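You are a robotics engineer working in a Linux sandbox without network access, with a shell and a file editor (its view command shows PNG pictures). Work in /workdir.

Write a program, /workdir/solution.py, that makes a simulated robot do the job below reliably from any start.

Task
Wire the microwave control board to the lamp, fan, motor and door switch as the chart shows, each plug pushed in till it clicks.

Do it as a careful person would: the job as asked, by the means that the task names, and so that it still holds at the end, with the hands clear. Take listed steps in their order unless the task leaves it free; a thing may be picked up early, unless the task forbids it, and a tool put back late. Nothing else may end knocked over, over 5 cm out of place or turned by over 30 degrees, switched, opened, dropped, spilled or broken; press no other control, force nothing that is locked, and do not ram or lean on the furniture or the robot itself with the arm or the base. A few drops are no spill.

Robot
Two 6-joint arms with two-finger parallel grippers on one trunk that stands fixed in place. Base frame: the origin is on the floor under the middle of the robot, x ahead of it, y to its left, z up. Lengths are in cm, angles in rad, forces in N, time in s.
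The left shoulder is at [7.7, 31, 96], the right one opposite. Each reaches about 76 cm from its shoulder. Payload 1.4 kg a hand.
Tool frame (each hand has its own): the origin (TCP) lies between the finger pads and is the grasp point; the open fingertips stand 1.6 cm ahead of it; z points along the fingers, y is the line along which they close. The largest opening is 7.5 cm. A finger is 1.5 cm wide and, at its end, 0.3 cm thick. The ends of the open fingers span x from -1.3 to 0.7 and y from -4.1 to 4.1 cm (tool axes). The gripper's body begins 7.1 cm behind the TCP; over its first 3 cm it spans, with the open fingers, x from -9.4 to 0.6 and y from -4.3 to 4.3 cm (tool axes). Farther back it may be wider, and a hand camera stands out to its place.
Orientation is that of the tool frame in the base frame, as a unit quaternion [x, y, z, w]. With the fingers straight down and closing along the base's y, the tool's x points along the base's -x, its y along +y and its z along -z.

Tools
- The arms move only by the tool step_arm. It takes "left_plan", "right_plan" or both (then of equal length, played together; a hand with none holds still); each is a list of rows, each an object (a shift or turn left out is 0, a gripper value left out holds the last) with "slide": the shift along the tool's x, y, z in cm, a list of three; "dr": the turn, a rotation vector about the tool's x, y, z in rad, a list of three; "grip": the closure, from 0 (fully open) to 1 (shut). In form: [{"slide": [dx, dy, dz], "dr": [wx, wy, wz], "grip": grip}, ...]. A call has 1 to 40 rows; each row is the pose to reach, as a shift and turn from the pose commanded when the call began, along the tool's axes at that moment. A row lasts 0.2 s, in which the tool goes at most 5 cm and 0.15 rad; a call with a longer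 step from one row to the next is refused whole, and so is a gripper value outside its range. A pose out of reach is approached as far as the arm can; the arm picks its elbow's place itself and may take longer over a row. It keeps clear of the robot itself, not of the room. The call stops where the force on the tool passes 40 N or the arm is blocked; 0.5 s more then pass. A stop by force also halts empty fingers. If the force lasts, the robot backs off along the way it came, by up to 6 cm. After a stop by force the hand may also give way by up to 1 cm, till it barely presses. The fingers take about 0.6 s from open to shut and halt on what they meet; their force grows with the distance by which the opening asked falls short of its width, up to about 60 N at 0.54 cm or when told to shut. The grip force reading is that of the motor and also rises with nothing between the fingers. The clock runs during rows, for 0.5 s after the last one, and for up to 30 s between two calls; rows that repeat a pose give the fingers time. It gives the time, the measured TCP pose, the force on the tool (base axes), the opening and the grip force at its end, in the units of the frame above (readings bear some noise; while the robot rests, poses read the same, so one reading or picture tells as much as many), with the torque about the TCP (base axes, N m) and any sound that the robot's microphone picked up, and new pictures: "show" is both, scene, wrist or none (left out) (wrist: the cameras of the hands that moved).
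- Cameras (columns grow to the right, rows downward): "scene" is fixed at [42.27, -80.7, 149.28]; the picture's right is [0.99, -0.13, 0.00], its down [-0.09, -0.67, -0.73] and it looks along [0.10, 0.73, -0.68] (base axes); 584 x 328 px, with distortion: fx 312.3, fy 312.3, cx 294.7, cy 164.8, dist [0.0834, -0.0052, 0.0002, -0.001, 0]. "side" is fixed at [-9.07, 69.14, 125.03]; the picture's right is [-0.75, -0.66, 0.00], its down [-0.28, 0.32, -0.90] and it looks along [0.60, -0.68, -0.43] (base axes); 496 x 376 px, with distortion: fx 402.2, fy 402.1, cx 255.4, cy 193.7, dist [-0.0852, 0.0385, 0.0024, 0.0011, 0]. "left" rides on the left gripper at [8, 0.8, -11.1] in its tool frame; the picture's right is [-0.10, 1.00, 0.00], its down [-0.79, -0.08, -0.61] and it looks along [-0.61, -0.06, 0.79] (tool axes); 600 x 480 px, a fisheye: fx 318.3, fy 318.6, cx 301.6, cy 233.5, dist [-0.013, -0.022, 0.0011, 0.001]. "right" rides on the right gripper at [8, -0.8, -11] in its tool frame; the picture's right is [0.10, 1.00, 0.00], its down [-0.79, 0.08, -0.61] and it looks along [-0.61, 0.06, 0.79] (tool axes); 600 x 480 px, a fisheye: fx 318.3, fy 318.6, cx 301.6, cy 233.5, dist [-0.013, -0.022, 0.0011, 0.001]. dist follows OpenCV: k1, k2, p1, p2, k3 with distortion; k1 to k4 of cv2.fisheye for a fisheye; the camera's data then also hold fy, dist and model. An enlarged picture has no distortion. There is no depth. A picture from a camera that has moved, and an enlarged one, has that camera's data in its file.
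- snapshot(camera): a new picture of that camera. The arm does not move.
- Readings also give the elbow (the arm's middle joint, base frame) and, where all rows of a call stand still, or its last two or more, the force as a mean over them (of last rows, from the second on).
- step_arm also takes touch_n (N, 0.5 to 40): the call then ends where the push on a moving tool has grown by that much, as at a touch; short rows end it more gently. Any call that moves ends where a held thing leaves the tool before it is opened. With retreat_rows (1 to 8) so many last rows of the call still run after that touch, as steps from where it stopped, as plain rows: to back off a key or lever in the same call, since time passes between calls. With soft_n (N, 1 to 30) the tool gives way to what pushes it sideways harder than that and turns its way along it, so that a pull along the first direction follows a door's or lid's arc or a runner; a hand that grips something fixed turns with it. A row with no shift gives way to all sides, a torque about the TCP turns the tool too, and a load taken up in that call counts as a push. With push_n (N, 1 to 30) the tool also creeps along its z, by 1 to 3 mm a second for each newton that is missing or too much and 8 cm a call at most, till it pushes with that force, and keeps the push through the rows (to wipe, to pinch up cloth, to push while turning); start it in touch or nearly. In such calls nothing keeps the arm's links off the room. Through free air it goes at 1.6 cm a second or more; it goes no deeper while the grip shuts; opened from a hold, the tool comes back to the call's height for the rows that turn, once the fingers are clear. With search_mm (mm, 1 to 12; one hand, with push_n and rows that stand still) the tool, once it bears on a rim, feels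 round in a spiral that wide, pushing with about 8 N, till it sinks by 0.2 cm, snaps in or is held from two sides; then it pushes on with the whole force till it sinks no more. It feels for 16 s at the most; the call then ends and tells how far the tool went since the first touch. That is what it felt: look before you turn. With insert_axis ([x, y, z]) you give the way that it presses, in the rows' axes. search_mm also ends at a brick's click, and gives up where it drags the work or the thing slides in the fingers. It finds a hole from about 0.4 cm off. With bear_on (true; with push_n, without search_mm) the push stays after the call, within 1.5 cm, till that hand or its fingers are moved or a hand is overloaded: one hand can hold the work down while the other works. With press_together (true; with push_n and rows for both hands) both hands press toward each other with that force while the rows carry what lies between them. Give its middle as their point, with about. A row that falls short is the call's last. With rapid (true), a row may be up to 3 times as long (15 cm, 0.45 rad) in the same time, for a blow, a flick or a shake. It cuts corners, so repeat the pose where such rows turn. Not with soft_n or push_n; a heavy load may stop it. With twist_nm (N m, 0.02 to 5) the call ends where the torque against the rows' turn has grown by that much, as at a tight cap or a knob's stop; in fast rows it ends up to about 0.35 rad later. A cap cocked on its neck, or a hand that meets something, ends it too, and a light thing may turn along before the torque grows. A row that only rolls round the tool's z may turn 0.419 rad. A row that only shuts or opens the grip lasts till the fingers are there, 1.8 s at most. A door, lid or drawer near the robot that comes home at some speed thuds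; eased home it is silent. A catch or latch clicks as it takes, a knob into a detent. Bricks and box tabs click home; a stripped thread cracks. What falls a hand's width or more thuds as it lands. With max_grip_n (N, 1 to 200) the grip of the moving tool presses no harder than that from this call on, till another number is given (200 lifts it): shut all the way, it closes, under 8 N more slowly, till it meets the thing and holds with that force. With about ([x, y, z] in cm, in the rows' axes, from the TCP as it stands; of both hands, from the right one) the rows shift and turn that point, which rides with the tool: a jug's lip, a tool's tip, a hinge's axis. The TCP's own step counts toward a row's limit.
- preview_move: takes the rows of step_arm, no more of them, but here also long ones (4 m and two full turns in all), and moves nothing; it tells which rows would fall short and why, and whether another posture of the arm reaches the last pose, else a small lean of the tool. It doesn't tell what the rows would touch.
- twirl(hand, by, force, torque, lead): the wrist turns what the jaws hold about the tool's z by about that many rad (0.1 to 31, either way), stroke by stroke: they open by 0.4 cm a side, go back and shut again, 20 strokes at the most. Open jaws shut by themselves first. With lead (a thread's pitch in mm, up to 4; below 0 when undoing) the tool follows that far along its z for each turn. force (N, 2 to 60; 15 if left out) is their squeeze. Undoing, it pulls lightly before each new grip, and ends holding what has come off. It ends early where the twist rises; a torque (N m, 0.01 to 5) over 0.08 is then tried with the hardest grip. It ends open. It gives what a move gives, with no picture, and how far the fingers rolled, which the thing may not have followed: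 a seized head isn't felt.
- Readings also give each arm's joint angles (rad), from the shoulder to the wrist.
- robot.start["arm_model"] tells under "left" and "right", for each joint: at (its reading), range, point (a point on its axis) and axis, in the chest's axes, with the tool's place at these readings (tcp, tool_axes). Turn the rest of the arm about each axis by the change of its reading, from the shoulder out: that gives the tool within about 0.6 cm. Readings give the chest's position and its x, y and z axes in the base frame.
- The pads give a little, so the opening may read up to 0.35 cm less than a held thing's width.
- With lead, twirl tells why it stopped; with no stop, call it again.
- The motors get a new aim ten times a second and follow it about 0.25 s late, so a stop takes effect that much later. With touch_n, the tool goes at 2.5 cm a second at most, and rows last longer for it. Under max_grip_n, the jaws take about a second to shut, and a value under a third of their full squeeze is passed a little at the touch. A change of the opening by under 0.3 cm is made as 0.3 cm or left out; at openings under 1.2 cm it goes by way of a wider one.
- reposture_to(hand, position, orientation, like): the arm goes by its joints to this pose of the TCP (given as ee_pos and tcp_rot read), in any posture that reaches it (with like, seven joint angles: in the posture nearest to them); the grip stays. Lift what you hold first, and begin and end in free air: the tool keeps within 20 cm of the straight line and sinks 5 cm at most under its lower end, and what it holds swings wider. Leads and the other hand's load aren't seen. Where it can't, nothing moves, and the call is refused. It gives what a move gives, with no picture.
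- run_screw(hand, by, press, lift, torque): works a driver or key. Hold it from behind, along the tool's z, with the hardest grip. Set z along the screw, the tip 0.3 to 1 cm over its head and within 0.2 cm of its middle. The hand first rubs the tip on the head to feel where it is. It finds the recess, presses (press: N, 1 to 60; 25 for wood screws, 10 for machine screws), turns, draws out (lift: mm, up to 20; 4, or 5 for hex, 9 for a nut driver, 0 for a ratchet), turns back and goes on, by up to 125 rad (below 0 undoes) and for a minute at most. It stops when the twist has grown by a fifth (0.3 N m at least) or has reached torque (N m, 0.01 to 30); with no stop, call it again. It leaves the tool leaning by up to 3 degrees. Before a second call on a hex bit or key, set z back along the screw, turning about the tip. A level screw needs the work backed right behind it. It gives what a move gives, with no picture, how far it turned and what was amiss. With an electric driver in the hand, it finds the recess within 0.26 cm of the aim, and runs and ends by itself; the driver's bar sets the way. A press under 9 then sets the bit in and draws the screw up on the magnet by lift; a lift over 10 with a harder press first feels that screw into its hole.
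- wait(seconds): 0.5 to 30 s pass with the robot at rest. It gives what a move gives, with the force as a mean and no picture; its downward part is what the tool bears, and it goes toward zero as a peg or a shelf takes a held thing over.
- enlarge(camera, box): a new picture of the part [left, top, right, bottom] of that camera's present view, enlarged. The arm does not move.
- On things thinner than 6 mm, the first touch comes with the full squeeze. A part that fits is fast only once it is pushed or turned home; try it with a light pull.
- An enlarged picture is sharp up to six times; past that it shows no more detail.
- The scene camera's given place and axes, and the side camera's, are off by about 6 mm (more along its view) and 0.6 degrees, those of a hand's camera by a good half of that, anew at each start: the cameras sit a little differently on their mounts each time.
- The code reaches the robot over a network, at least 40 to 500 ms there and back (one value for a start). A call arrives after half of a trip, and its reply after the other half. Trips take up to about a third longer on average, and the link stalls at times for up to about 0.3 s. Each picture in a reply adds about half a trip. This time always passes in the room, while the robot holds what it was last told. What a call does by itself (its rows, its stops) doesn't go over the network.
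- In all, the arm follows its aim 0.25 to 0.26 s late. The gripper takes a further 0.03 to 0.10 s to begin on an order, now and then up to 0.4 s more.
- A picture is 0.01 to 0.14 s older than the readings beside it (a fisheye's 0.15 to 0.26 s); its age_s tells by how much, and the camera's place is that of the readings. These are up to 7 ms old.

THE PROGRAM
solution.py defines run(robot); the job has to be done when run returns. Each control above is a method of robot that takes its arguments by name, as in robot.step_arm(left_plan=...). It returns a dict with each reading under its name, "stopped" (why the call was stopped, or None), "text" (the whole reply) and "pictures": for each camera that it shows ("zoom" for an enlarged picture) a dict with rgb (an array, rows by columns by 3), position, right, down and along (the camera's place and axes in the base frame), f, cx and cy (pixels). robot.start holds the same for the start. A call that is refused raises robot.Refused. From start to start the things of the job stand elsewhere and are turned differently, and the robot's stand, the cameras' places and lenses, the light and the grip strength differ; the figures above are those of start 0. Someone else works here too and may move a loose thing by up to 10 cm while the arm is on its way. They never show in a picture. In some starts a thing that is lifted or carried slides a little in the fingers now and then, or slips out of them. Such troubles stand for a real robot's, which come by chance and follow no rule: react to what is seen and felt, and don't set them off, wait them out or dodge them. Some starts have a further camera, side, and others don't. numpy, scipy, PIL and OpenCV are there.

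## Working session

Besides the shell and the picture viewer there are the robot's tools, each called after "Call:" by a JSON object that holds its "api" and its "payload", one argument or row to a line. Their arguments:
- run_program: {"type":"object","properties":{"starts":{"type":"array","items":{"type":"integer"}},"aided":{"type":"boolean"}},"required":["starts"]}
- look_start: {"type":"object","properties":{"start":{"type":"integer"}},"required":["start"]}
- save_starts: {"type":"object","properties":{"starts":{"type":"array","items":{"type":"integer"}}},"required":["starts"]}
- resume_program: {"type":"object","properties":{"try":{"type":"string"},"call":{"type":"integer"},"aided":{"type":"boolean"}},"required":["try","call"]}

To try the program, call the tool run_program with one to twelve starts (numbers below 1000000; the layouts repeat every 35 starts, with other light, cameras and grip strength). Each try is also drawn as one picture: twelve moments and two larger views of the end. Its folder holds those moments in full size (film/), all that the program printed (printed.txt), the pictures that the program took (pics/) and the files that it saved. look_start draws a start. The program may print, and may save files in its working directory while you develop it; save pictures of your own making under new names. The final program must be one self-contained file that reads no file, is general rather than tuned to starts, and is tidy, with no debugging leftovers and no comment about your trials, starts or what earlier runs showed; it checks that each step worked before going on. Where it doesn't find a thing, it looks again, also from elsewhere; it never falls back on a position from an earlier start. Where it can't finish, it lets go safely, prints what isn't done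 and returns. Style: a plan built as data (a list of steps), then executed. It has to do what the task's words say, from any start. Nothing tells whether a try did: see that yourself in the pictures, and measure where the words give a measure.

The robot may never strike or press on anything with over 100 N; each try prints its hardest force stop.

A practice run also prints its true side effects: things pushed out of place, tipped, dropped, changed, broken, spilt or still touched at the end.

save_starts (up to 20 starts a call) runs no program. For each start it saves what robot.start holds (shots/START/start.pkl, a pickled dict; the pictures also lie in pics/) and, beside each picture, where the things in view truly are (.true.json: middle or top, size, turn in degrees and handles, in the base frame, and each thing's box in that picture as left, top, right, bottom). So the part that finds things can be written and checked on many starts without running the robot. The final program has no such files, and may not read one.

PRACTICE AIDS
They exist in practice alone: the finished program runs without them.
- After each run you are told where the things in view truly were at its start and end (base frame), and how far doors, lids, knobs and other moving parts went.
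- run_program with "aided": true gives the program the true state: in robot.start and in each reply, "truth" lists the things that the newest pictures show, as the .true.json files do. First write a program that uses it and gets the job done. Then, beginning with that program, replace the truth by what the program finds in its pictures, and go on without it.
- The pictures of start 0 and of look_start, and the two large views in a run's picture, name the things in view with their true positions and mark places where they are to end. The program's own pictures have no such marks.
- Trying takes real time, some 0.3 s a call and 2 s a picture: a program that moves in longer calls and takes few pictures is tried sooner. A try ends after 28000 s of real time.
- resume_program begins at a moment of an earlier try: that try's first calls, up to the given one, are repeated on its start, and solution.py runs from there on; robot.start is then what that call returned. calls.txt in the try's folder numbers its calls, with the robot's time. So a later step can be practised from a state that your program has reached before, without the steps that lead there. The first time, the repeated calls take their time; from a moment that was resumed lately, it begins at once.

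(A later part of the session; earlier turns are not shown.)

```bash
cd /workdir && cat src/a_vision.py
```

```text
"""Wire the microwave control board: plug four two-ended harnesses into the test rig as the chart shows.

Lengths are in cm and angles in rad. A pose is a 4 x 4 matrix. The frames of the rig and of a plug have
x along the way a plug goes in, y to the left and z up.
"""
import re
from itertools import combinations, product

import cv2
import numpy as np
from numpy.linalg import inv, norm
from scipy.sparse.csgraph import dijkstra, minimum_spanning_tree
from scipy.spatial import ConvexHull
from scipy.spatial.distance import cdist
from scipy.spatial.transform import Rotation

# ---------------------------------------------------------------- geometry


def rot(vector):
    return Rotation.from_rotvec(vector).as_matrix()


def rotvec(R):
    return Rotation.from_matrix(R).as_rotvec()


def pose(R=np.eye(3), p=(0, 0, 0)):
    T = np.eye(4)
    T[:3, :3], T[:3, 3] = R, p
    return T


def shift(x=0.0, y=0.0, z=0.0):
    return pose(p=(x, y, z))


def turn(x=0.0, y=0.0, z=0.0):
    return pose(rot([x, y, z]))


def twist(v):
    return pose(rot(v[3:]), v[:3])


def untwist(T):
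    return np.r_[T[:3, 3], rotvec(T[:3, :3])]


def apply(T, points):
    return np.asarray(points) @ T[:3, :3].T + T[:3, 3]


def unit(v):
    return v / np.maximum(norm(v, axis=-1, keepdims=True), 1e-12)


def heading(T):
    return np.arctan2(T[1, 0], T[0, 0])


def level(x, y, z, yaw=0.0):
    return pose(rot([0, 0, yaw]), (x, y, z))


def upright(T):
    return level(*T[:3, 3], heading(T))


def apart(A, B):
    return norm(A[:3, 3] - B[:3, 3])


def gap(points, others):
    """The least distance between two sets of points."""
    return cdist(np.reshape(points, (-1, 3)), np.reshape(others, (-1, 3))).min(initial=99)


def blend(A, B, t):
    """The pose at the share t of the straight way from A to B."""
    return pose(rot(rotvec(B[:3, :3] @ A[:3, :3].T) * t) @ A[:3, :3], A[:3, 3] + (B[:3, 3] - A[:3, 3]) * t)


# ---------------------------------------------------------------- pictures

# Paints as (lightness, hue in degrees, chroma) against the grey table, in log-opponent colour.
PAINTS = dict(table=(0, 0, 0), white=(0.25, 0, 0), label=(0.08, 0, 0), black=(-0.65, 0, 0), wood=(0, 68, 0.42),
              pcb=(-0.2, 172, 0.5), relay=(-0.1, -118, 0.5), yellow=(0, 84, 1.0), blue=(-0.18, -118, 0.64),
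              red=(-0.3, 34, 0.88), green=(-0.24, 153, 0.44))
OPPONENT = np.array([[0.2, 0.2, 0.2], [0.71, -0.71, 0], [0.41, 0.41, -0.82]], np.float32)


def paint_tone(name):
    light, hue, chroma = PAINTS[name]
    return np.array([light, chroma * np.cos(np.radians(hue)), chroma * np.sin(np.radians(hue))])


class View:
    """A picture with its lens. Its tone is given against the grey of the table."""

    def __init__(self, picture, grey=None):
        self.rgb = picture["rgb"]
        axes = np.array([picture["right"], picture["down"], picture["along"]]).T
        self.given = pose(Rotation.from_matrix(axes).as_matrix(), picture["position"])
        self.f = np.array([picture["f"], picture.get("fy", picture["f"])])
        self.c = np.array([picture["cx"], picture["cy"]])
        self.lens = [*picture["dist"][::-1], 1] if picture.get("model") == "fisheye" else None
        self.scale = max(1.0, self.f[0] / 640)
        tone = np.log(cv2.GaussianBlur(self.rgb.astype(np.float32), (0, 0), 0.7) + 12) @ OPPONENT.T
        if grey is None:
            grey = np.median(tone[(tone[..., 0] > 2.5) & (norm(tone[..., 1:], axis=2) < 0.25)], axis=0)
        self.grey, self.tone = grey, tone - grey
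        self.size = np.array(tone.shape[1::-1])

    def project(self, X):
        if self.lens is None:
            return X[..., :2] / np.maximum(X[..., 2:], 1e-3) * self.f + self.c
        r = np.maximum(np.hypot(X[..., 0], X[..., 1]), 1e-9)
        a = np.minimum(np.arctan2(r, X[..., 2]), 1.4)
        return X[..., :2] * (a * np.polyval(self.lens, a * a) / r)[..., None] * self.f + self.c

    def ray(self, uv):
        m = (np.asarray(uv, float) - self.c) / self.f
        if self.lens is not None:
            r = a = np.maximum(norm(m, axis=-1, keepdims=True), 1e-9)
            for _ in range(5):
                a = np.minimum(r / np.polyval(self.lens, a * a), 1.4)
            m = m * np.tan(a) / r
        return unit(np.concatenate([m, np.ones_like(m[..., :1])], axis=-1))

    def shows(self, uv, margin=3):
        inside = ((uv > margin) & (uv < self.size - 1 - margin)).all(axis=-1)
        return inside if self.lens is None else inside & (norm(uv - self.c, axis=-1) < 0.99 * self.f[0] - margin)

    def mask(self, paint, share=0.5):
        """The pixels that have a paint's hue and that share of its chroma."""
        _, hue, chroma = PAINTS[paint]
        a, b = self.tone[..., 1], self.tone[..., 2]
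        off = (np.degrees(np.arctan2(b, a)) - hue + 180) % 360 - 180
        return ((np.abs(off) < (10 if paint == "yellow" else 16)) & (np.hypot(a, b) > share * chroma)).astype(np.uint8)


def sample(image, uv):
    uv = uv.astype(np.float32)
    return cv2.remap(image, uv[..., 0], uv[..., 1], cv2.INTER_LINEAR, borderMode=cv2.BORDER_REPLICATE)


def block(xs, ys, zs, radius=0.0):
    """The corners of a box, with its edges rounded by the radius."""
    arc = np.radians([0, 30, 60, 90]) if radius else [0.0]
    ball = radius * np.array([(np.cos(a) * np.cos(b), np.sin(a) * np.cos(b), np.sin(b)) for a in arc for b in arc])
    middle, half = np.mean([xs, ys, zs], axis=1), np.ptp([xs, ys, zs], axis=1) / 2 - radius
    return np.concatenate([middle + (half + ball) * (x, y, z) for x in (-1, 1) for y in (-1, 1) for z in (-1, 1)])


def rod(*rings):
    """The corners of a twelve-sided rod along x, from rings (x, radius)."""
    return np.array([(x, r * np.cos(a), r * np.sin(a)) for x, r in rings for a in np.arange(12) * np.pi / 6])


def both(half):
    return -half, half


class Model:
    """A thing made of convex parts (paint, corners). A part with no paint only hides."""

    def __init__(self, parts, spacing):
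        self.tones = np.array([paint_tone(p) if p else [np.nan] * 3 for p, _ in parts] + [paint_tone("table")])
        planes, edges = [], []
        for paint, corners in parts:
            hull = ConvexHull(corners)
            planes.append(np.unique(hull.equations.round(6), axis=0))
            for i, neighbours in enumerate(hull.neighbors if paint else ()):
                for j in neighbours[neighbours > i]:
                    a, b = corners[np.intersect1d(hull.simplices[i], hull.simplices[j])]
                    if norm(a - b) > 0.14 and norm(hull.equations[i] - hull.equations[j]) > 1e-3:
                        count = int(np.clip(norm(a - b) / spacing, 2 + (norm(a - b) > 0.5), 17 / spacing))
                        for t in (np.arange(count) + 0.8) / (count + 0.6):
                            edges.append([*(a + t * (b - a)), *unit(b - a), *hull.equations[i], *hull.equations[j]])
        self.planes, self.first = np.concatenate(planes), np.cumsum([0] + [len(p) for p in planes[:-1]])
        self.points, self.along, self.face_a, self.face_b = np.split(np.array(edges), [3, 6, 10], axis=1)

    def cast(self, eye, rays):
        """The part that each ray meets first (-1 for none), and how far off."""
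        rate = rays @ self.planes[:, :3].T + 1e-12
        t = -(self.planes @ [*eye, 1]) / rate
        near = np.maximum.reduceat(np.where(rate < 0, t, -1e6), self.first, axis=1)
        far = np.minimum.reduceat(np.where(rate > 0, t, 1e6), self.first, axis=1)
        t = np.where((near <= far) & (near > 0), near, 1e6)
        return np.where(t.min(axis=1) < 1e6, t.argmin(axis=1), -1), t.min(axis=1)

    def distance(self, points):
        """How far points lie outside the thing, at least."""
        return np.maximum.reduceat(points @ self.planes[:, :3].T + self.planes[:, 3], self.first, axis=1).min(axis=1)

    def covers(self, T, X):
        """Which points in the camera's frame lie behind the thing, with the thing at T."""
        back = inv(T)
        return self.cast(back[:3, 3], unit(X @ back[:3, :3].T))[1] < norm(X, axis=1)

    def outline(self, T, hidden=None, view=None):
        """The edge points seen with the model at T in the camera: places, directions across, steps in tone."""
        eye = inv(T)[:, 3]
        rim = (self.face_a @ eye > 0) != (self.face_b @ eye > 0)
        if view is not None:
            rim &= view.shows(view.project(apply(T, self.points)))
        points, rays = self.points[rim], self.points[rim] - eye[:3]
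        across = unit(np.cross(self.along[rim], rays))
        (a, ta), (b, tb) = (self.cast(eye[:3], unit(rays + s * across)) for s in (0.001, -0.001))
        step = np.nan_to_num(self.tones[a] - self.tones[b])
        seen = (np.minimum(ta, tb) > norm(rays, axis=1) - 0.03) & (norm(step, axis=1) > 0.12)
        if hidden is not None:
            seen &= ~hidden(apply(T, points))
        return points[seen], across[seen], step[seen]


def find_edges(view, T, points, across, step, reach):
    """Look across each outline point for its step in tone. Gives the pixels, the normals and which were found."""
    uv = view.project(apply(T, points))
    t = unit(view.project(apply(T, points + 0.01 * np.cross(across, unit(points - inv(T)[:3, 3])))) - uv)
    n = np.c_[-t[:, 1], t[:, 0]]
    n *= np.sign(((view.project(apply(T, points + 0.01 * across)) - uv) * n).sum(axis=1))[:, None]
    gap = int(round(6 * np.sqrt(view.scale)))
    way = np.arange(-int(2 * reach) - gap, int(2 * reach) + gap + 1) / 2
    line = uv[:, None] + n[:, None] * way[:, None]
    profile = sum(sample(view.tone, line + (k * view.scale * t)[:, None]) for k in (-1, 0, 1)) / 3
    profile = (profile * (step / (step ** 2).sum(axis=1)[:, None])[:, None]).sum(axis=2)
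    rise, way = profile[:, gap:] - profile[:, :-gap], (way[gap:] + way[:-gap]) / 2
    mid = rise[:, 1:-1]
    merit = np.minimum(mid, 0.6) * (1 - 0.5 * (way[1:-1] / (reach + gap / 4)) ** 2)
    merit = np.where((mid >= rise[:, 2:]) & (mid > rise[:, :-2]), merit, 0)
    j, rows = merit.argmax(axis=1) + 1, np.arange(len(uv))
    a, b, c = rise[rows, j - 1], rise[rows, j], rise[rows, j + 1]
    offset = way[j] + np.clip(0.25 * (a - c) / np.minimum(a - 2 * b + c, -1e-6), -0.5, 0.5)
    return uv + n * offset[:, None], n, merit.max(axis=1) > 0.15


def fit(pairs, T, spread, hidden=None, prior=None, reaches=(7, 4, 3, 2)):
    """Refine a thing's pose T in the camera by its edges, from pairs of model and view. It is held near the prior
    by the spread of each of its six freedoms. Gives the pose and the share of the outline that is borne out."""
    prior, stiffness = T if prior is None else prior, 1 / np.square(spread)
    for reach in reaches:
        matches, total = [], 0
        for model, view in pairs:
            points, across, step = model.outline(T, hidden, view)
            if len(points):
                uv, n, found = find_edges(view, T, points, across, step, reach * view.scale)
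                matches.append((view, points[found], uv[found], n[found]))
                total += len(points)
        if total < 20:
            return T, 0.0

        def misses(T):
            return np.concatenate([((v.project(apply(T, P)) - uv) * n).sum(axis=1) / v.scale for v, P, uv, n in matches])

        for width in (0.5, 0.5, 0.3, 0.3):
            r = misses(T)
            J = np.array([misses(T @ twist(d)) - r for d in np.eye(6) * 1e-4]).T / 1e-4
            w = 4 / (1 + (r / (width * reach)) ** 2) ** 2
            T = T @ twist(-np.linalg.solve(J.T @ (J * w[:, None]) + np.diag(stiffness),
                                           J.T @ (w * r) + stiffness * untwist(inv(prior) @ T)))
    return T, (np.abs(misses(T)) < 1).sum() / total


def best_pose(model, view, poses, sway, hidden=None, blur=2.5):
    """Of the poses, each with the camera swayed by up to that angle, the one whose outline lies best on edges."""
    image = cv2.GaussianBlur(view.tone, (0, 0), blur)
    slopes = [cv2.Sobel(image, cv2.CV_32F, dx, 1 - dx, scale=blur / 3.2) for dx in (1, 0)]
    count = int(sway * view.f[0] / (1.3 * blur))
    angles = np.arange(-count, count + 1) * 1.3 * blur / view.f[0]
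    sways = Rotation.from_rotvec([(x, y, 0) for x in angles for y in angles]).as_matrix()
    ranked = []
    for T in poses:
        outline = model.outline(T, hidden)
        keep = np.flatnonzero(view.shows(view.project(apply(T, outline[0])), -10))
        if len(keep) < 20:
            ranked.append((0.0, T))
            continue
        points, across, step = (a[keep[::1 + len(keep) // 300]] for a in outline)
        X = apply(T, points)
        n = unit(view.project(apply(T, points + 0.01 * across)) - view.project(X))
        uv = view.project(np.einsum("kij,nj->kni", sways, X))
        step = step / (step ** 2).sum(axis=1)[:, None]
        rise = sum((sample(slopes[k], uv) * step).sum(axis=2) * n[:, k] for k in (0, 1))
        merit = (np.clip(rise, -0.3, 0.6) * view.shows(uv)).mean(axis=1)
        ranked.append((merit.max(), pose(sways[merit.argmax()]) @ T))
    return [T for _, T in sorted(ranked, key=lambda item: -item[0])]


# ---------------------------------------------------------------- the things

TABLE = 74.0                                       # height of the bench
FACE, HOLE = -5.72, 3.56                           # the sockets' fronts and the height of their holes, in the rig
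SOCKETS = (20.5, 13.0, 5.7, 1.9, -1.9, -5.7, -13.0, -20.5)   # from left to right, as on the chart
SHOULDER, TIP = 0.8, 1.6                           # where a plug's body and its nose end, from its middle
LEAD = 37.0                                        # length of a harness between the middles of its plugs
COLOURS = ("yellow", "blue", "green", "red")


def rig_model(spacing):
    boxes = [("wood", both(5.74), both(23.5), (0.2, 2.0)), ("pcb", (-5.6, 4.0), both(8.47), (2.46, 2.62)),
             ("relay", (0.75, 3.47), (3.48, 6.78), (2.62, 5.0)),
             (None, (-1.5, 5.7), (9.5, 16.5), (2, 7.2)), (None, (0, 4), (18.8, 22.4), (2, 7.2)),
             (None, (-0.5, 5), (-15.6, -10.4), (2, 4)), (None, (0, 4), (-22, -19), (2, 3.6)),
             (None, (0.5, 4.2), (-6.8, 2.5), (2.6, 4.3))]
    for y in SOCKETS:
        boxes += [("white", (FACE, FACE + 1.7), (y - 1.19, y + 1.19), (2.62 if abs(y) < 8 else 2.0, 4.58)),
                  ("black", (FACE - 0.001, FACE), (y - 0.565, y + 0.565), (HOLE - 0.36, HOLE + 0.36)),
                  ("label", (-5.741, -5.74), (y - 1.695, y + 1.695), (0.53, 1.7))]
    return Model([(paint, block(*ranges)) for paint, *ranges in boxes], spacing)


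def plug_model(colour):
    return Model([(colour, block((-1.6, SHOULDER), both(0.745), both(0.655), 0.11)),
                  ("white", block((SHOULDER - 0.01, TIP - 0.03), both(0.505), both(0.302))),
                  ("black", rod((-1.59, 0.339), (-2.3, 0.339), (-2.35, 0.29))),
                  (None, rod((-2.34, 0.23), (-3.8, 0.3))),
                  *((colour, block((x - 0.046, x + 0.046), both(0.78), both(0.66))) for x in (-1.25, -0.95, -0.65))], 0.07)


RIG, RIG_CLOSE = rig_model(0.35), rig_model(0.1)
PLUGS = {colour: plug_model(colour) for colour in COLOURS}
PLUG_HULL = Model([("black", block((-1.7, SHOULDER + 0.05), both(0.83), both(0.72))),
                   ("black", block((-4, TIP), both(0.55), both(0.35)))], 1.0)


def on_plane(camera, rays, z):
    """Where rays of a camera meet the level plane at height z."""
    d = rays @ camera[:3, :3].T
    return camera[:3, 3] + d * ((z - camera[2, 3]) / np.minimum(d[..., 2:], -1e-3))


def thick_spots(view, camera, colour, z):
    """The places at height z where a patch of that colour is as thick as a plug, the thickest first."""
    mask = cv2.morphologyEx(view.mask(colour), cv2.MORPH_CLOSE, np.ones((3, 3), np.uint8))
    depth = cv2.GaussianBlur(cv2.distanceTransform(np.pad(mask, 1), cv2.DIST_L2, 5)[1:-1, 1:-1], (0, 0), view.scale)
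    v, u = np.nonzero((depth >= cv2.dilate(depth, np.ones((5, 5), np.uint8))) & (depth > 1.5))
    rays = view.ray(np.c_[u, v])
    places = on_plane(camera, rays, z)
    radii = depth[v, u] * norm(places - camera[:3, 3], axis=1) / view.f[0]
    if view.lens is None:
        radii *= rays[:, 2] ** 1.5
    spots = []
    for i in np.argsort(-radii):
        if 0.42 < radii[i] < 1.35 and all(norm(places[i] - p) > 1.5 for p in spots):
            spots.append(places[i])
    return spots


def thinned(points, cell):
    """The mean of the points in each cell of a grid."""
    group = np.unique(np.round(points / cell), axis=0, return_inverse=True)[1].ravel()
    return np.array([np.bincount(group, points[:, k]) for k in range(3)]).T / np.bincount(group)[:, None]


def trace(points, starts):
    """How far along a lead each of its points lies from the nearest start; inf where it is cut off from them."""
    if not len(points) or not len(starts):
        return np.full(len(points), np.inf)
    spans = cdist(points, points)
    linked = (spans < 1) | (minimum_spanning_tree(spans).toarray() > 0) & (spans < 2.5)
    return dijkstra(spans * linked, directed=False, indices=cdist(starts, points).argmin(axis=1), min_only=True)


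def passes_under(points, others):
    """How often a lead is cut off from view by another."""
    tree = minimum_spanning_tree(cdist(points, points)).tocoo()
    return sum(0.33 < length < 1.2 and gap((points[i] + points[j]) / 2, others) < 0.2
               for i, j, length in zip(tree.row, tree.col, tree.data))


def thin_stretches(places):
    """From the places of a lead's pixels, level poses along its straight stretches, about a centimetre apart."""
    places, stretches = thinned(places, 0.08), []
    for seed in thinned(places, 1.0):
        near = places[norm(places - seed, axis=1) < 1.5]
        if len(near) > 12:
            sizes, axes = np.linalg.eigh(np.cov(near.T))
            if sizes[2] > 0.65 ** 2 and sizes[1] < 0.27 ** 2:
                stretches.append(level(*near.mean(axis=0), np.arctan2(axes[1, 2], axes[0, 2])))
    return stretches


def plug_marks(view, T, colour):
    """How well a plug at T in the camera has its colour on the body, a pale nose and a dark boot (0 to 1)."""
    model, eye = PLUGS[colour], inv(T)[:3, 3]
    grid = np.stack(np.meshgrid(np.arange(-2.15, 1.6, 0.1), (-0.2, 0, 0.2), (-0.15, 0.15)), axis=-1).reshape(-1, 3)
    box, _ = model.cast(eye, unit(grid - eye))
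    uv = view.project(apply(T, grid))[None]
    tone, painted = sample(view.tone, uv)[0], sample(view.mask(colour), uv)[0] > 0
    body = (box == 0) | (box > 3)
    light = np.median(tone[body, 0]) - PAINTS[colour][0]
    pale = (norm(tone[:, 1:], axis=1) < 0.6 * PAINTS[colour][2]) & (tone[:, 0] > light - 0.1)
    parts = [painted[body], pale[box == 1], (tone[:, 0] < light - 0.3)[box == 2]]
    return np.mean([part.mean() for part in parts if len(part) > 3])


def find_plug(view, camera, colour, spot, hidden=None, yaws=np.arange(0, 6.28, 0.2618)):
    """Fit a plug that lies near a spot: flat, on its side or tilted by its lead. Gives its pose in the camera and
    the fit's merit."""
    model, best = PLUGS[colour], (None, 0.0)
    blur = 0.09 * view.f[0] / norm(spot - camera[:3, 3])
    for tilts in ([(0, 0), (90, 0)], [(45, 0), (-45, 0), (0, 28), (90, 28), (0, -24), (90, -24)]):
        for roll, slope in np.radians(tilts):
            poses = [inv(camera) @ level(*spot, yaw) @ turn(y=slope) @ shift(0.4) @ turn(x=roll) for yaw in yaws]
            for T in best_pose(model, view, poses, 0.6 / norm(spot - camera[:3, 3]), hidden, max(blur, 1.2))[:3]:
                T, merit = fit([(model, view)], T, (1, 1, 1, 0.07, 0.07, 0.2), hidden, reaches=(6, 4, 3, 2, 2))
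                merit *= min(1.0, 0.15 + plug_marks(view, T, colour))
                if merit > best[1]:
                    best = (T, merit)
        if best[1] > 0.9:
            break
    return best


def find_rig(view, camera, hidden):
    """Search a wide picture for the rig by its green board. Gives its pose in the camera and the fit's merit."""
    mask = cv2.morphologyEx(view.mask("pcb"), cv2.MORPH_CLOSE, np.ones((5, 5), np.uint8))
    count, labels, stats, _ = cv2.connectedComponentsWithStats(cv2.morphologyEx(mask, cv2.MORPH_OPEN, np.ones((5, 5), np.uint8)))
    best = (None, 0.0)
    for label in 1 + np.argsort(-stats[1:, cv2.CC_STAT_AREA])[:2]:
        v, u = np.nonzero(labels == label)
        x, y, _ = np.median(on_plane(camera, view.ray(np.c_[u, v]), TABLE + 2.6), axis=0)
        poses = [inv(camera) @ level(x, y, TABLE + dz, yaw) @ shift(1) for yaw in np.arange(-0.6, 0.61, 0.04) for dz in (-1, 1)]
        for T in best_pose(RIG, view, poses, 0.12, hidden, 3.0)[:3]:
            found = fit([(RIG, view)], T, (3, 3, 3, 0.2, 0.2, 0.2), hidden, reaches=(9, 7, 5, 4, 3, 2))
            best = max(best, found, key=lambda item: item[1])
        if best[1] > 0.55:
            break
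    return best


def behind_gripper(mount, width):
    """A test for the points in a hand camera's frame that its own gripper hides."""
    eye = mount[:3, 3]

    def hidden(X):
        d = apply(mount, X) - eye
        d = np.where(np.abs(d) < 1e-6, 1e-6, d)
        t = (0.65 - eye[0]) / d[:, 0]
        out, z = np.abs(eye[1] + t * d[:, 1]) - width / 2, eye[2] + t * d[:, 2]
        hit = (t > 0) & (t < 1.1) & ((z < -3.3) & (out < 3.6) | (z < 1.8) & (out > -0.1) & (out < 1.1 - 0.4 * z))
        for side in (-1, 1):
            t = (side * (width / 2 - 0.1) - eye[1]) / d[:, 1]
            x, z = eye[0] + t * d[:, 0], eye[2] + t * d[:, 2]
            hit |= (t > 0) & (t < 1) & (z < 1.8) & (x < 0.8) & (x > z - 2.1)
        return hit

    return hidden
```

```bash
cd /workdir && cat src/b_hand.py src/d_plan.py
```

```text
# ---------------------------------------------------------------- the arms

JOINTS = [0, 1, 3, 4, 5, 6]                                    # the six joints among the seven readings
SLACK = np.array([5.5, 20, 11, 12, 9, 8]) / 1000               # how far friction lets each joint trail its aim
STIFFNESS = np.array([80, 75, 75, 15, 12.5, 15]) * 100.0       # N cm per rad
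WEIGHTS = np.array([1, 1, 1, 20, 20, 20.0])                    # how a miss in turn counts against one in place
DOWN = turn(y=np.pi)                                           # fingers down, closing along y
OPEN = 7.5


class Trouble(Exception):
    """A step did not work out."""


def facing(x, y, z, yaw=0.0, pitch=0.0):
    """A tool pose with the fingers down, tilted forward by pitch and turned by yaw."""
    return level(x, y, z, yaw) @ turn(y=-pitch) @ DOWN


class Arm:
    """One arm, led by its joints so that their friction and give can be allowed for."""

    def __init__(self, robot, side):
        self.robot, self.side, self.sign = robot, side, 1 if side == "left" else -1
        model, chest = robot.start["arm_model"][side], np.array([0, 0, robot.start["chest position"][2]])
        self.zero, self.limits = np.array(model["at"])[JOINTS], np.array(model["range"])[JOINTS]
        self.points, self.axes = np.array(model["point"])[JOINTS] + chest, unit(np.array(model["axis"])[JOINTS])
        self.tool = pose(Rotation.from_matrix(np.array(model["tool_axes"]).T).as_matrix(), model["tcp"] + chest)
        self.tilt, self.rise = np.zeros(3), 0.0                # how the hand truly lies against its readings
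        self.aim, self.clicks = self.zero.copy(), 0
        self.read(robot.start)

    def read(self, reply):
        self.reply = reply
        self.clicks += bool(re.search(r"heard:.*(snap|click)", reply["text"]))
        self.width = reply[self.side + "_width"]
        self.force = np.array(reply.get(self.side + "_mean force", reply[self.side + "_contact_force"]))
        q = np.array(reply[self.side + "_joint angles"])[JOINTS]
        T, J = self.forward(q)
        self.reading = pose(T[:3, :3], reply[self.side + "_ee_pos"])
        self.q = q + self.joint_step(J, self.reading, T, 3.0)
        return reply

    def forward(self, q):
        """The tool's pose at these joint angles, and its Jacobian."""
        R, t, axes, points = np.eye(3), np.zeros(3), [], []
        for axis, point, Ri in zip(self.axes, self.points, rot(self.axes * (q - self.zero)[:, None])):
            axes.append(R @ axis)
            points.append(R @ point + t)
            R, t = R @ Ri, t + R @ (point - Ri @ point)
        T = pose(R, t) @ self.tool
        return T, np.vstack([np.cross(axes, T[:3, 3] - points).T, np.transpose(axes)])

    @staticmethod
    def joint_step(J, goal, T, damping):
        miss, J = np.r_[goal[:3, 3] - T[:3, 3], rotvec(goal[:3, :3] @ T[:3, :3].T)] * WEIGHTS, J * WEIGHTS[:, None]
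        return np.linalg.solve(J.T @ J + damping * np.eye(6), J.T @ miss)

    def corrected(self, T, way=1):
        """The true pose for a reading (way 1), or the reading for a true pose (way -1)."""
        azimuth = np.arctan2(T[1, 3] - self.points[0, 1], T[0, 3] - self.points[0, 0])
        return pose(rot(rot([0, 0, azimuth]) @ self.tilt * way) @ T[:3, :3], T[:3, 3] + [0, 0, self.rise * way])

    @property
    def pose(self):
        return self.corrected(self.reading)

    def solve(self, T, q=None, margin=0.03, bend=0.55):
        """The joint angles that come nearest to a tool pose, that far inside the joints' ranges and with the elbow
        that much bent, and by how much they miss it."""
        goal = self.corrected(T, -1)
        if q is None:
            azimuth = np.arctan2(T[1, 3] - self.points[0, 1], T[0, 3] - self.points[0, 0])
            roll = (azimuth - np.arctan2(-T[0, 1], T[1, 1]) + np.pi) % (2 * np.pi) - np.pi
            q = np.array([azimuth, 0.7, 1.3, 0.8, np.pi / 2, roll])
        low, high = self.limits[:, 0] + margin, self.limits[:, 1] - margin
        low[2] = bend
        for _ in range(20):
            q = np.clip(q, low, high)
            now, J = self.forward(q)
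            step = self.joint_step(J, goal, now, 0.2)
            step = self.joint_step(J * ~((q <= low) & (step < 0) | (q >= high) & (step > 0)), goal, now, 0.2)
            if np.abs(step).max() < 1e-5:
                break
            q = q + step * min(1.0, 0.4 / np.abs(step).max())
        return np.clip(q, low, high), norm(untwist(inv(now) @ goal) * WEIGHTS)

    def reaches(self, T):
        """Whether the arm takes that pose with ease."""
        return norm(T[:3, 3] - self.points[0]) < 76 and self.solve(T, margin=0.1, bend=0.85)[1] < 0.05

    def nearest(self, T, q):
        """The joint angles for a pose, or for one close to it where it is just out of reach."""
        q, miss = self.solve(T, q)
        if miss > 8:
            raise Trouble(f"the {self.side} arm can't reach there")
        return q

    def play(self, aims, width=None):
        """Send joint aims as rows, cut to the rows' limits, with the fingers going to that opening. Gives why the
        arm was stopped, if it was."""
        rows, grip = [], {} if width is None else dict(grip=1 - width / OPEN)
        for aim in aims:
            last = rows[-1] if rows else self.aim
            step = untwist(inv(self.forward(last)[0]) @ self.forward(aim)[0])
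            count = int(max(norm(step[:3]) / 4.5, norm(step[3:]) / 0.135)) + 1
            rows += [last + (aim - last) * (i + 1) / count for i in range(count)]
        for first in range(0, len(rows), 40):
            origin, part = inv(self.forward(self.aim)[0]), rows[first:first + 40]
            steps = [untwist(origin @ self.forward(aim)[0]).tolist() for aim in part]
            plan = [dict(slide=s[:3], dr=s[3:], **grip) for s in steps]
            stopped = self.read(self.robot.step_arm(**{self.side + "_plan": plan}))["stopped"]
            self.aim = part[-1]
            if stopped:
                self.anchor()
                return stopped
        return None

    def anchor(self):
        """Aim the motors afresh at where the arm is. Rows count from their aim, which a stop or a detour changes."""
        self.aim, T = self.q.copy(), self.forward(self.q)[0]
        self.read(self.robot.reposture_to(hand=self.side, position=T[:3, 3].tolist(), like=np.insert(self.q, 2, 0).tolist(),
                                          orientation=Rotation.from_matrix(T[:3, :3]).as_quat().tolist()))

    def route(self, goals, stride=3.0):
        """The joint angles along straight ways through the goals."""
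        way, last = [self.q], self.pose
        for goal in goals:
            step = untwist(inv(last) @ goal)
            count = int(max(norm(step[:3]) / stride, norm(step[3:]) / (0.04 * stride))) + 1
            for i in range(count):
                way.append(self.nearest(blend(last, goal, (i + 1) / count), way[-1]))
            last = goal
        return way

    def follow(self, way, width=None):
        """Go along joint angles, with each aim ahead by its joint's slack, easing into the last one."""
        way = [*way[:-1], *(way[-1] + (way[-2] - way[-1]) * share for share in (0.4, 0.1, 0))]
        aims, lead, last = [], self.aim - self.q, way[0]
        for q in way[1:]:
            moving = np.abs(q - last) > 0.0012
            lead, last = np.where(moving, SLACK * np.sign(q - last), lead), np.where(moving, q, last)
            aims.append(q + lead)
        return self.play(aims + aims[-1:] * 2, width)

    def move(self, *goals, stride=3.0, width=None, free=False):
        """Go straight through the goals. A move through free air also shows whether the aims are still known."""
        way = self.route(goals, stride)
        stopped = self.follow(way, width)
        if stopped:
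            raise Trouble(f"the {self.side} arm {stopped}")
        if free and (np.abs(self.q - way[-1]) > 0.012 + SLACK).any():
            log('  resync', (1000 * (self.q - way[-1])).round()) #D
            self.anchor()

    def settle(self, goal, within=0.07, loose=(0, 0, 0), tries=5):
        """Go to a pose and nudge the joints until the readings agree with it, less so along the loose direction.
        Shoulder and elbow move in jerks, so the last bit is left to the other joints."""
        self.move(goal, stride=1.5)
        weigh = np.diag([1, 1, 1, 2.0, 2.0, 2.0])
        weigh[:3, :3] -= 0.7 * np.outer(loose, loose)
        for _ in range(tries):
            now, J = self.pose, weigh @ self.forward(self.q)[1]
            miss = weigh @ np.r_[goal[:3, 3] - now[:3, 3], rotvec(goal[:3, :3] @ now[:3, :3].T)]
            if norm(miss) < within:
                break
            for used in ([0, 3, 4, 5], [0, 1, 3, 4, 5], [0, 1, 2, 3, 4, 5]):
                step = np.zeros(6)
                step[used] = np.linalg.solve(J[:, used].T @ J[:, used] + 0.05 * np.eye(len(used)), J[:, used].T @ miss)
                if norm(miss - J @ step) < 0.8 * within:
                    break
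            way, lead = np.sign(step), self.aim - self.q
            lead = way * np.maximum(0.7 * SLACK + np.abs(step), way * lead + np.minimum(np.abs(step), 0.004))
            self.play([np.where(np.abs(step) * norm(J, axis=0) > 0.25 * within, self.q + lead, self.aim)])
        self.nudges = _ #D

    def push(self, q, forces):
        """From the joint angles q, set the aims so far off that the soft joints press with these forces in turn."""
        leads = np.array(forces) @ self.forward(q)[1][:3] / STIFFNESS
        self.play(q + leads + 0.8 * np.clip(1.5 * leads, -SLACK, SLACK))

    def grip(self, width):
        self.play([self.aim] * 3, width)


class Hand(Arm):
    """An arm with its camera."""

    def __init__(self, robot, side):
        super().__init__(robot, side)
        self.view = View(robot.start["pictures"][side])
        self.mount = inv(self.reading) @ self.view.given

    @property
    def camera(self):
        return self.pose @ self.mount

    @property
    def hidden(self):
        return behind_gripper(self.mount, self.width)

    def look(self):
        self.view = View(self.robot.snapshot(camera=self.side)["pictures"][self.side])
        return self.view

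    def zoom(self, points, least=100):
        """An enlarged picture that holds these points (base frame)."""
        uv = self.view.project(apply(inv(self.camera), points))
        half = min(max(least, *np.ptp(uv, axis=0)) / 2, 200)
        middle = np.clip((uv.min(axis=0) + uv.max(axis=0)) / 2, half, self.view.size - half)
        box = np.r_[middle - half, middle + half].round().astype(int).tolist()
        return View(self.robot.enlarge(camera=self.side, box=box)["pictures"]["zoom"], self.view.grey)

    def learn(self, T, height, tilt=1.0):
        """Correct the readings by a thing at T in the camera that is known to lie level at that height."""
        azimuth = np.arctan2(self.reading[1, 3] - self.points[0, 1], self.reading[0, 3] - self.points[0, 0])
        self.tilt = self.tilt + tilt * rot([0, 0, -azimuth]) @ np.cross((self.camera @ T)[:3, 2], [0, 0, 1])
        self.rise += height - (self.camera @ T)[2, 3]
        return upright(self.camera @ T)

    def calibrate(self):
        """Find where the camera truly sits on the hand from the two open fingertips, seen against the bench."""
        tips = np.array([[0.62, side * (self.width / 2 + 0.13), 1.6] for side in (-1, 1)])
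        view = self.zoom(apply(self.pose, np.r_[tips + [0, -0.8, 0], tips + [0, 0.8, 0]]))
        rays = []
        for u, v in view.project(apply(inv(self.mount), tips)).astype(int):
            top, left = max(v - 55, 0), max(u - 45, 0)
            patch = view.tone[top:v + 55, left:u + 45]
            low, high = np.percentile(patch[..., 0], (3, 60))
            dark = (patch[..., 0] < (low + high) / 2) & (norm(patch[..., 1:], axis=2) < 0.25)
            _, labels, stats, _ = cv2.connectedComponentsWithStats(dark.astype(np.uint8))
            if high - low < 0.15 or len(stats) < 2:
                return False
            rows, columns = np.nonzero(labels == 1 + stats[1:, cv2.CC_STAT_AREA].argmax())
            rays.append(view.ray([left + columns[rows <= rows.min() + 4].mean(), top + rows.min()]))
        rays = np.array(rays) @ self.mount[:3, :3].T
        across = [np.eye(3) - np.outer(ray, ray) for ray in rays]
        eye = np.linalg.solve(sum(across), sum(A @ tip for A, tip in zip(across, tips)))
        log(self.side, 'mount', self.mount[:3, 3], eye) #D
        if norm(eye - self.mount[:3, 3]) > 1.3:
            return False
        self.mount[:3, 3] = eye
        return True


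# ---------------------------------------------------------------- the plan

# Each harness on the chart, with the socket of its part and its socket on the board.
CHART = dict(yellow=(0, 3), blue=(1, 4), red=(6, 2), green=(7, 5))
SURVEY = [(name, dict(side=side)) for side in ("right", "left") for name in ("prepare", "separate")]


def wiring_plan(job):
    """The steps that wire the board and then go over every socket once more. The side whose hand has the longer
    way goes first, while the bench in front of the rig is free, and on each side the nearer harness."""
    first = "right" if job.rig[1, 3] > 0 else "left"
    found = {colour: job.found.get(colour, ("left" if CHART[colour][0] < 4 else "right", 99)) for colour in CHART}
    order = sorted(CHART, key=lambda colour: (found[colour][0] != first, found[colour][1]))
    steps = []
    for colour in order:
        harness = dict(colour=colour, side=found[colour][0])
        steps += [("free", harness), *(("connect", dict(harness, socket=socket)) for socket in CHART[colour])]
    connections = [step for step in steps if step[0] == "connect"]
    return steps + sorted(connections, key=lambda step: step[1]["socket"], reverse=first == "left")


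def execute(job, steps):
    for name, arguments in steps:
        try:
            getattr(job, name)(**arguments)
        except job.faults as fault:
            print("not done:", fault)


def run(robot):
    job = Wiring(robot)
    execute(job, SURVEY)
    if job.rig is None:
        print("not done: the rig wasn't found, so nothing is wired")
    else:
        execute(job, wiring_plan(job))
    execute(job, [("park", {})])
```

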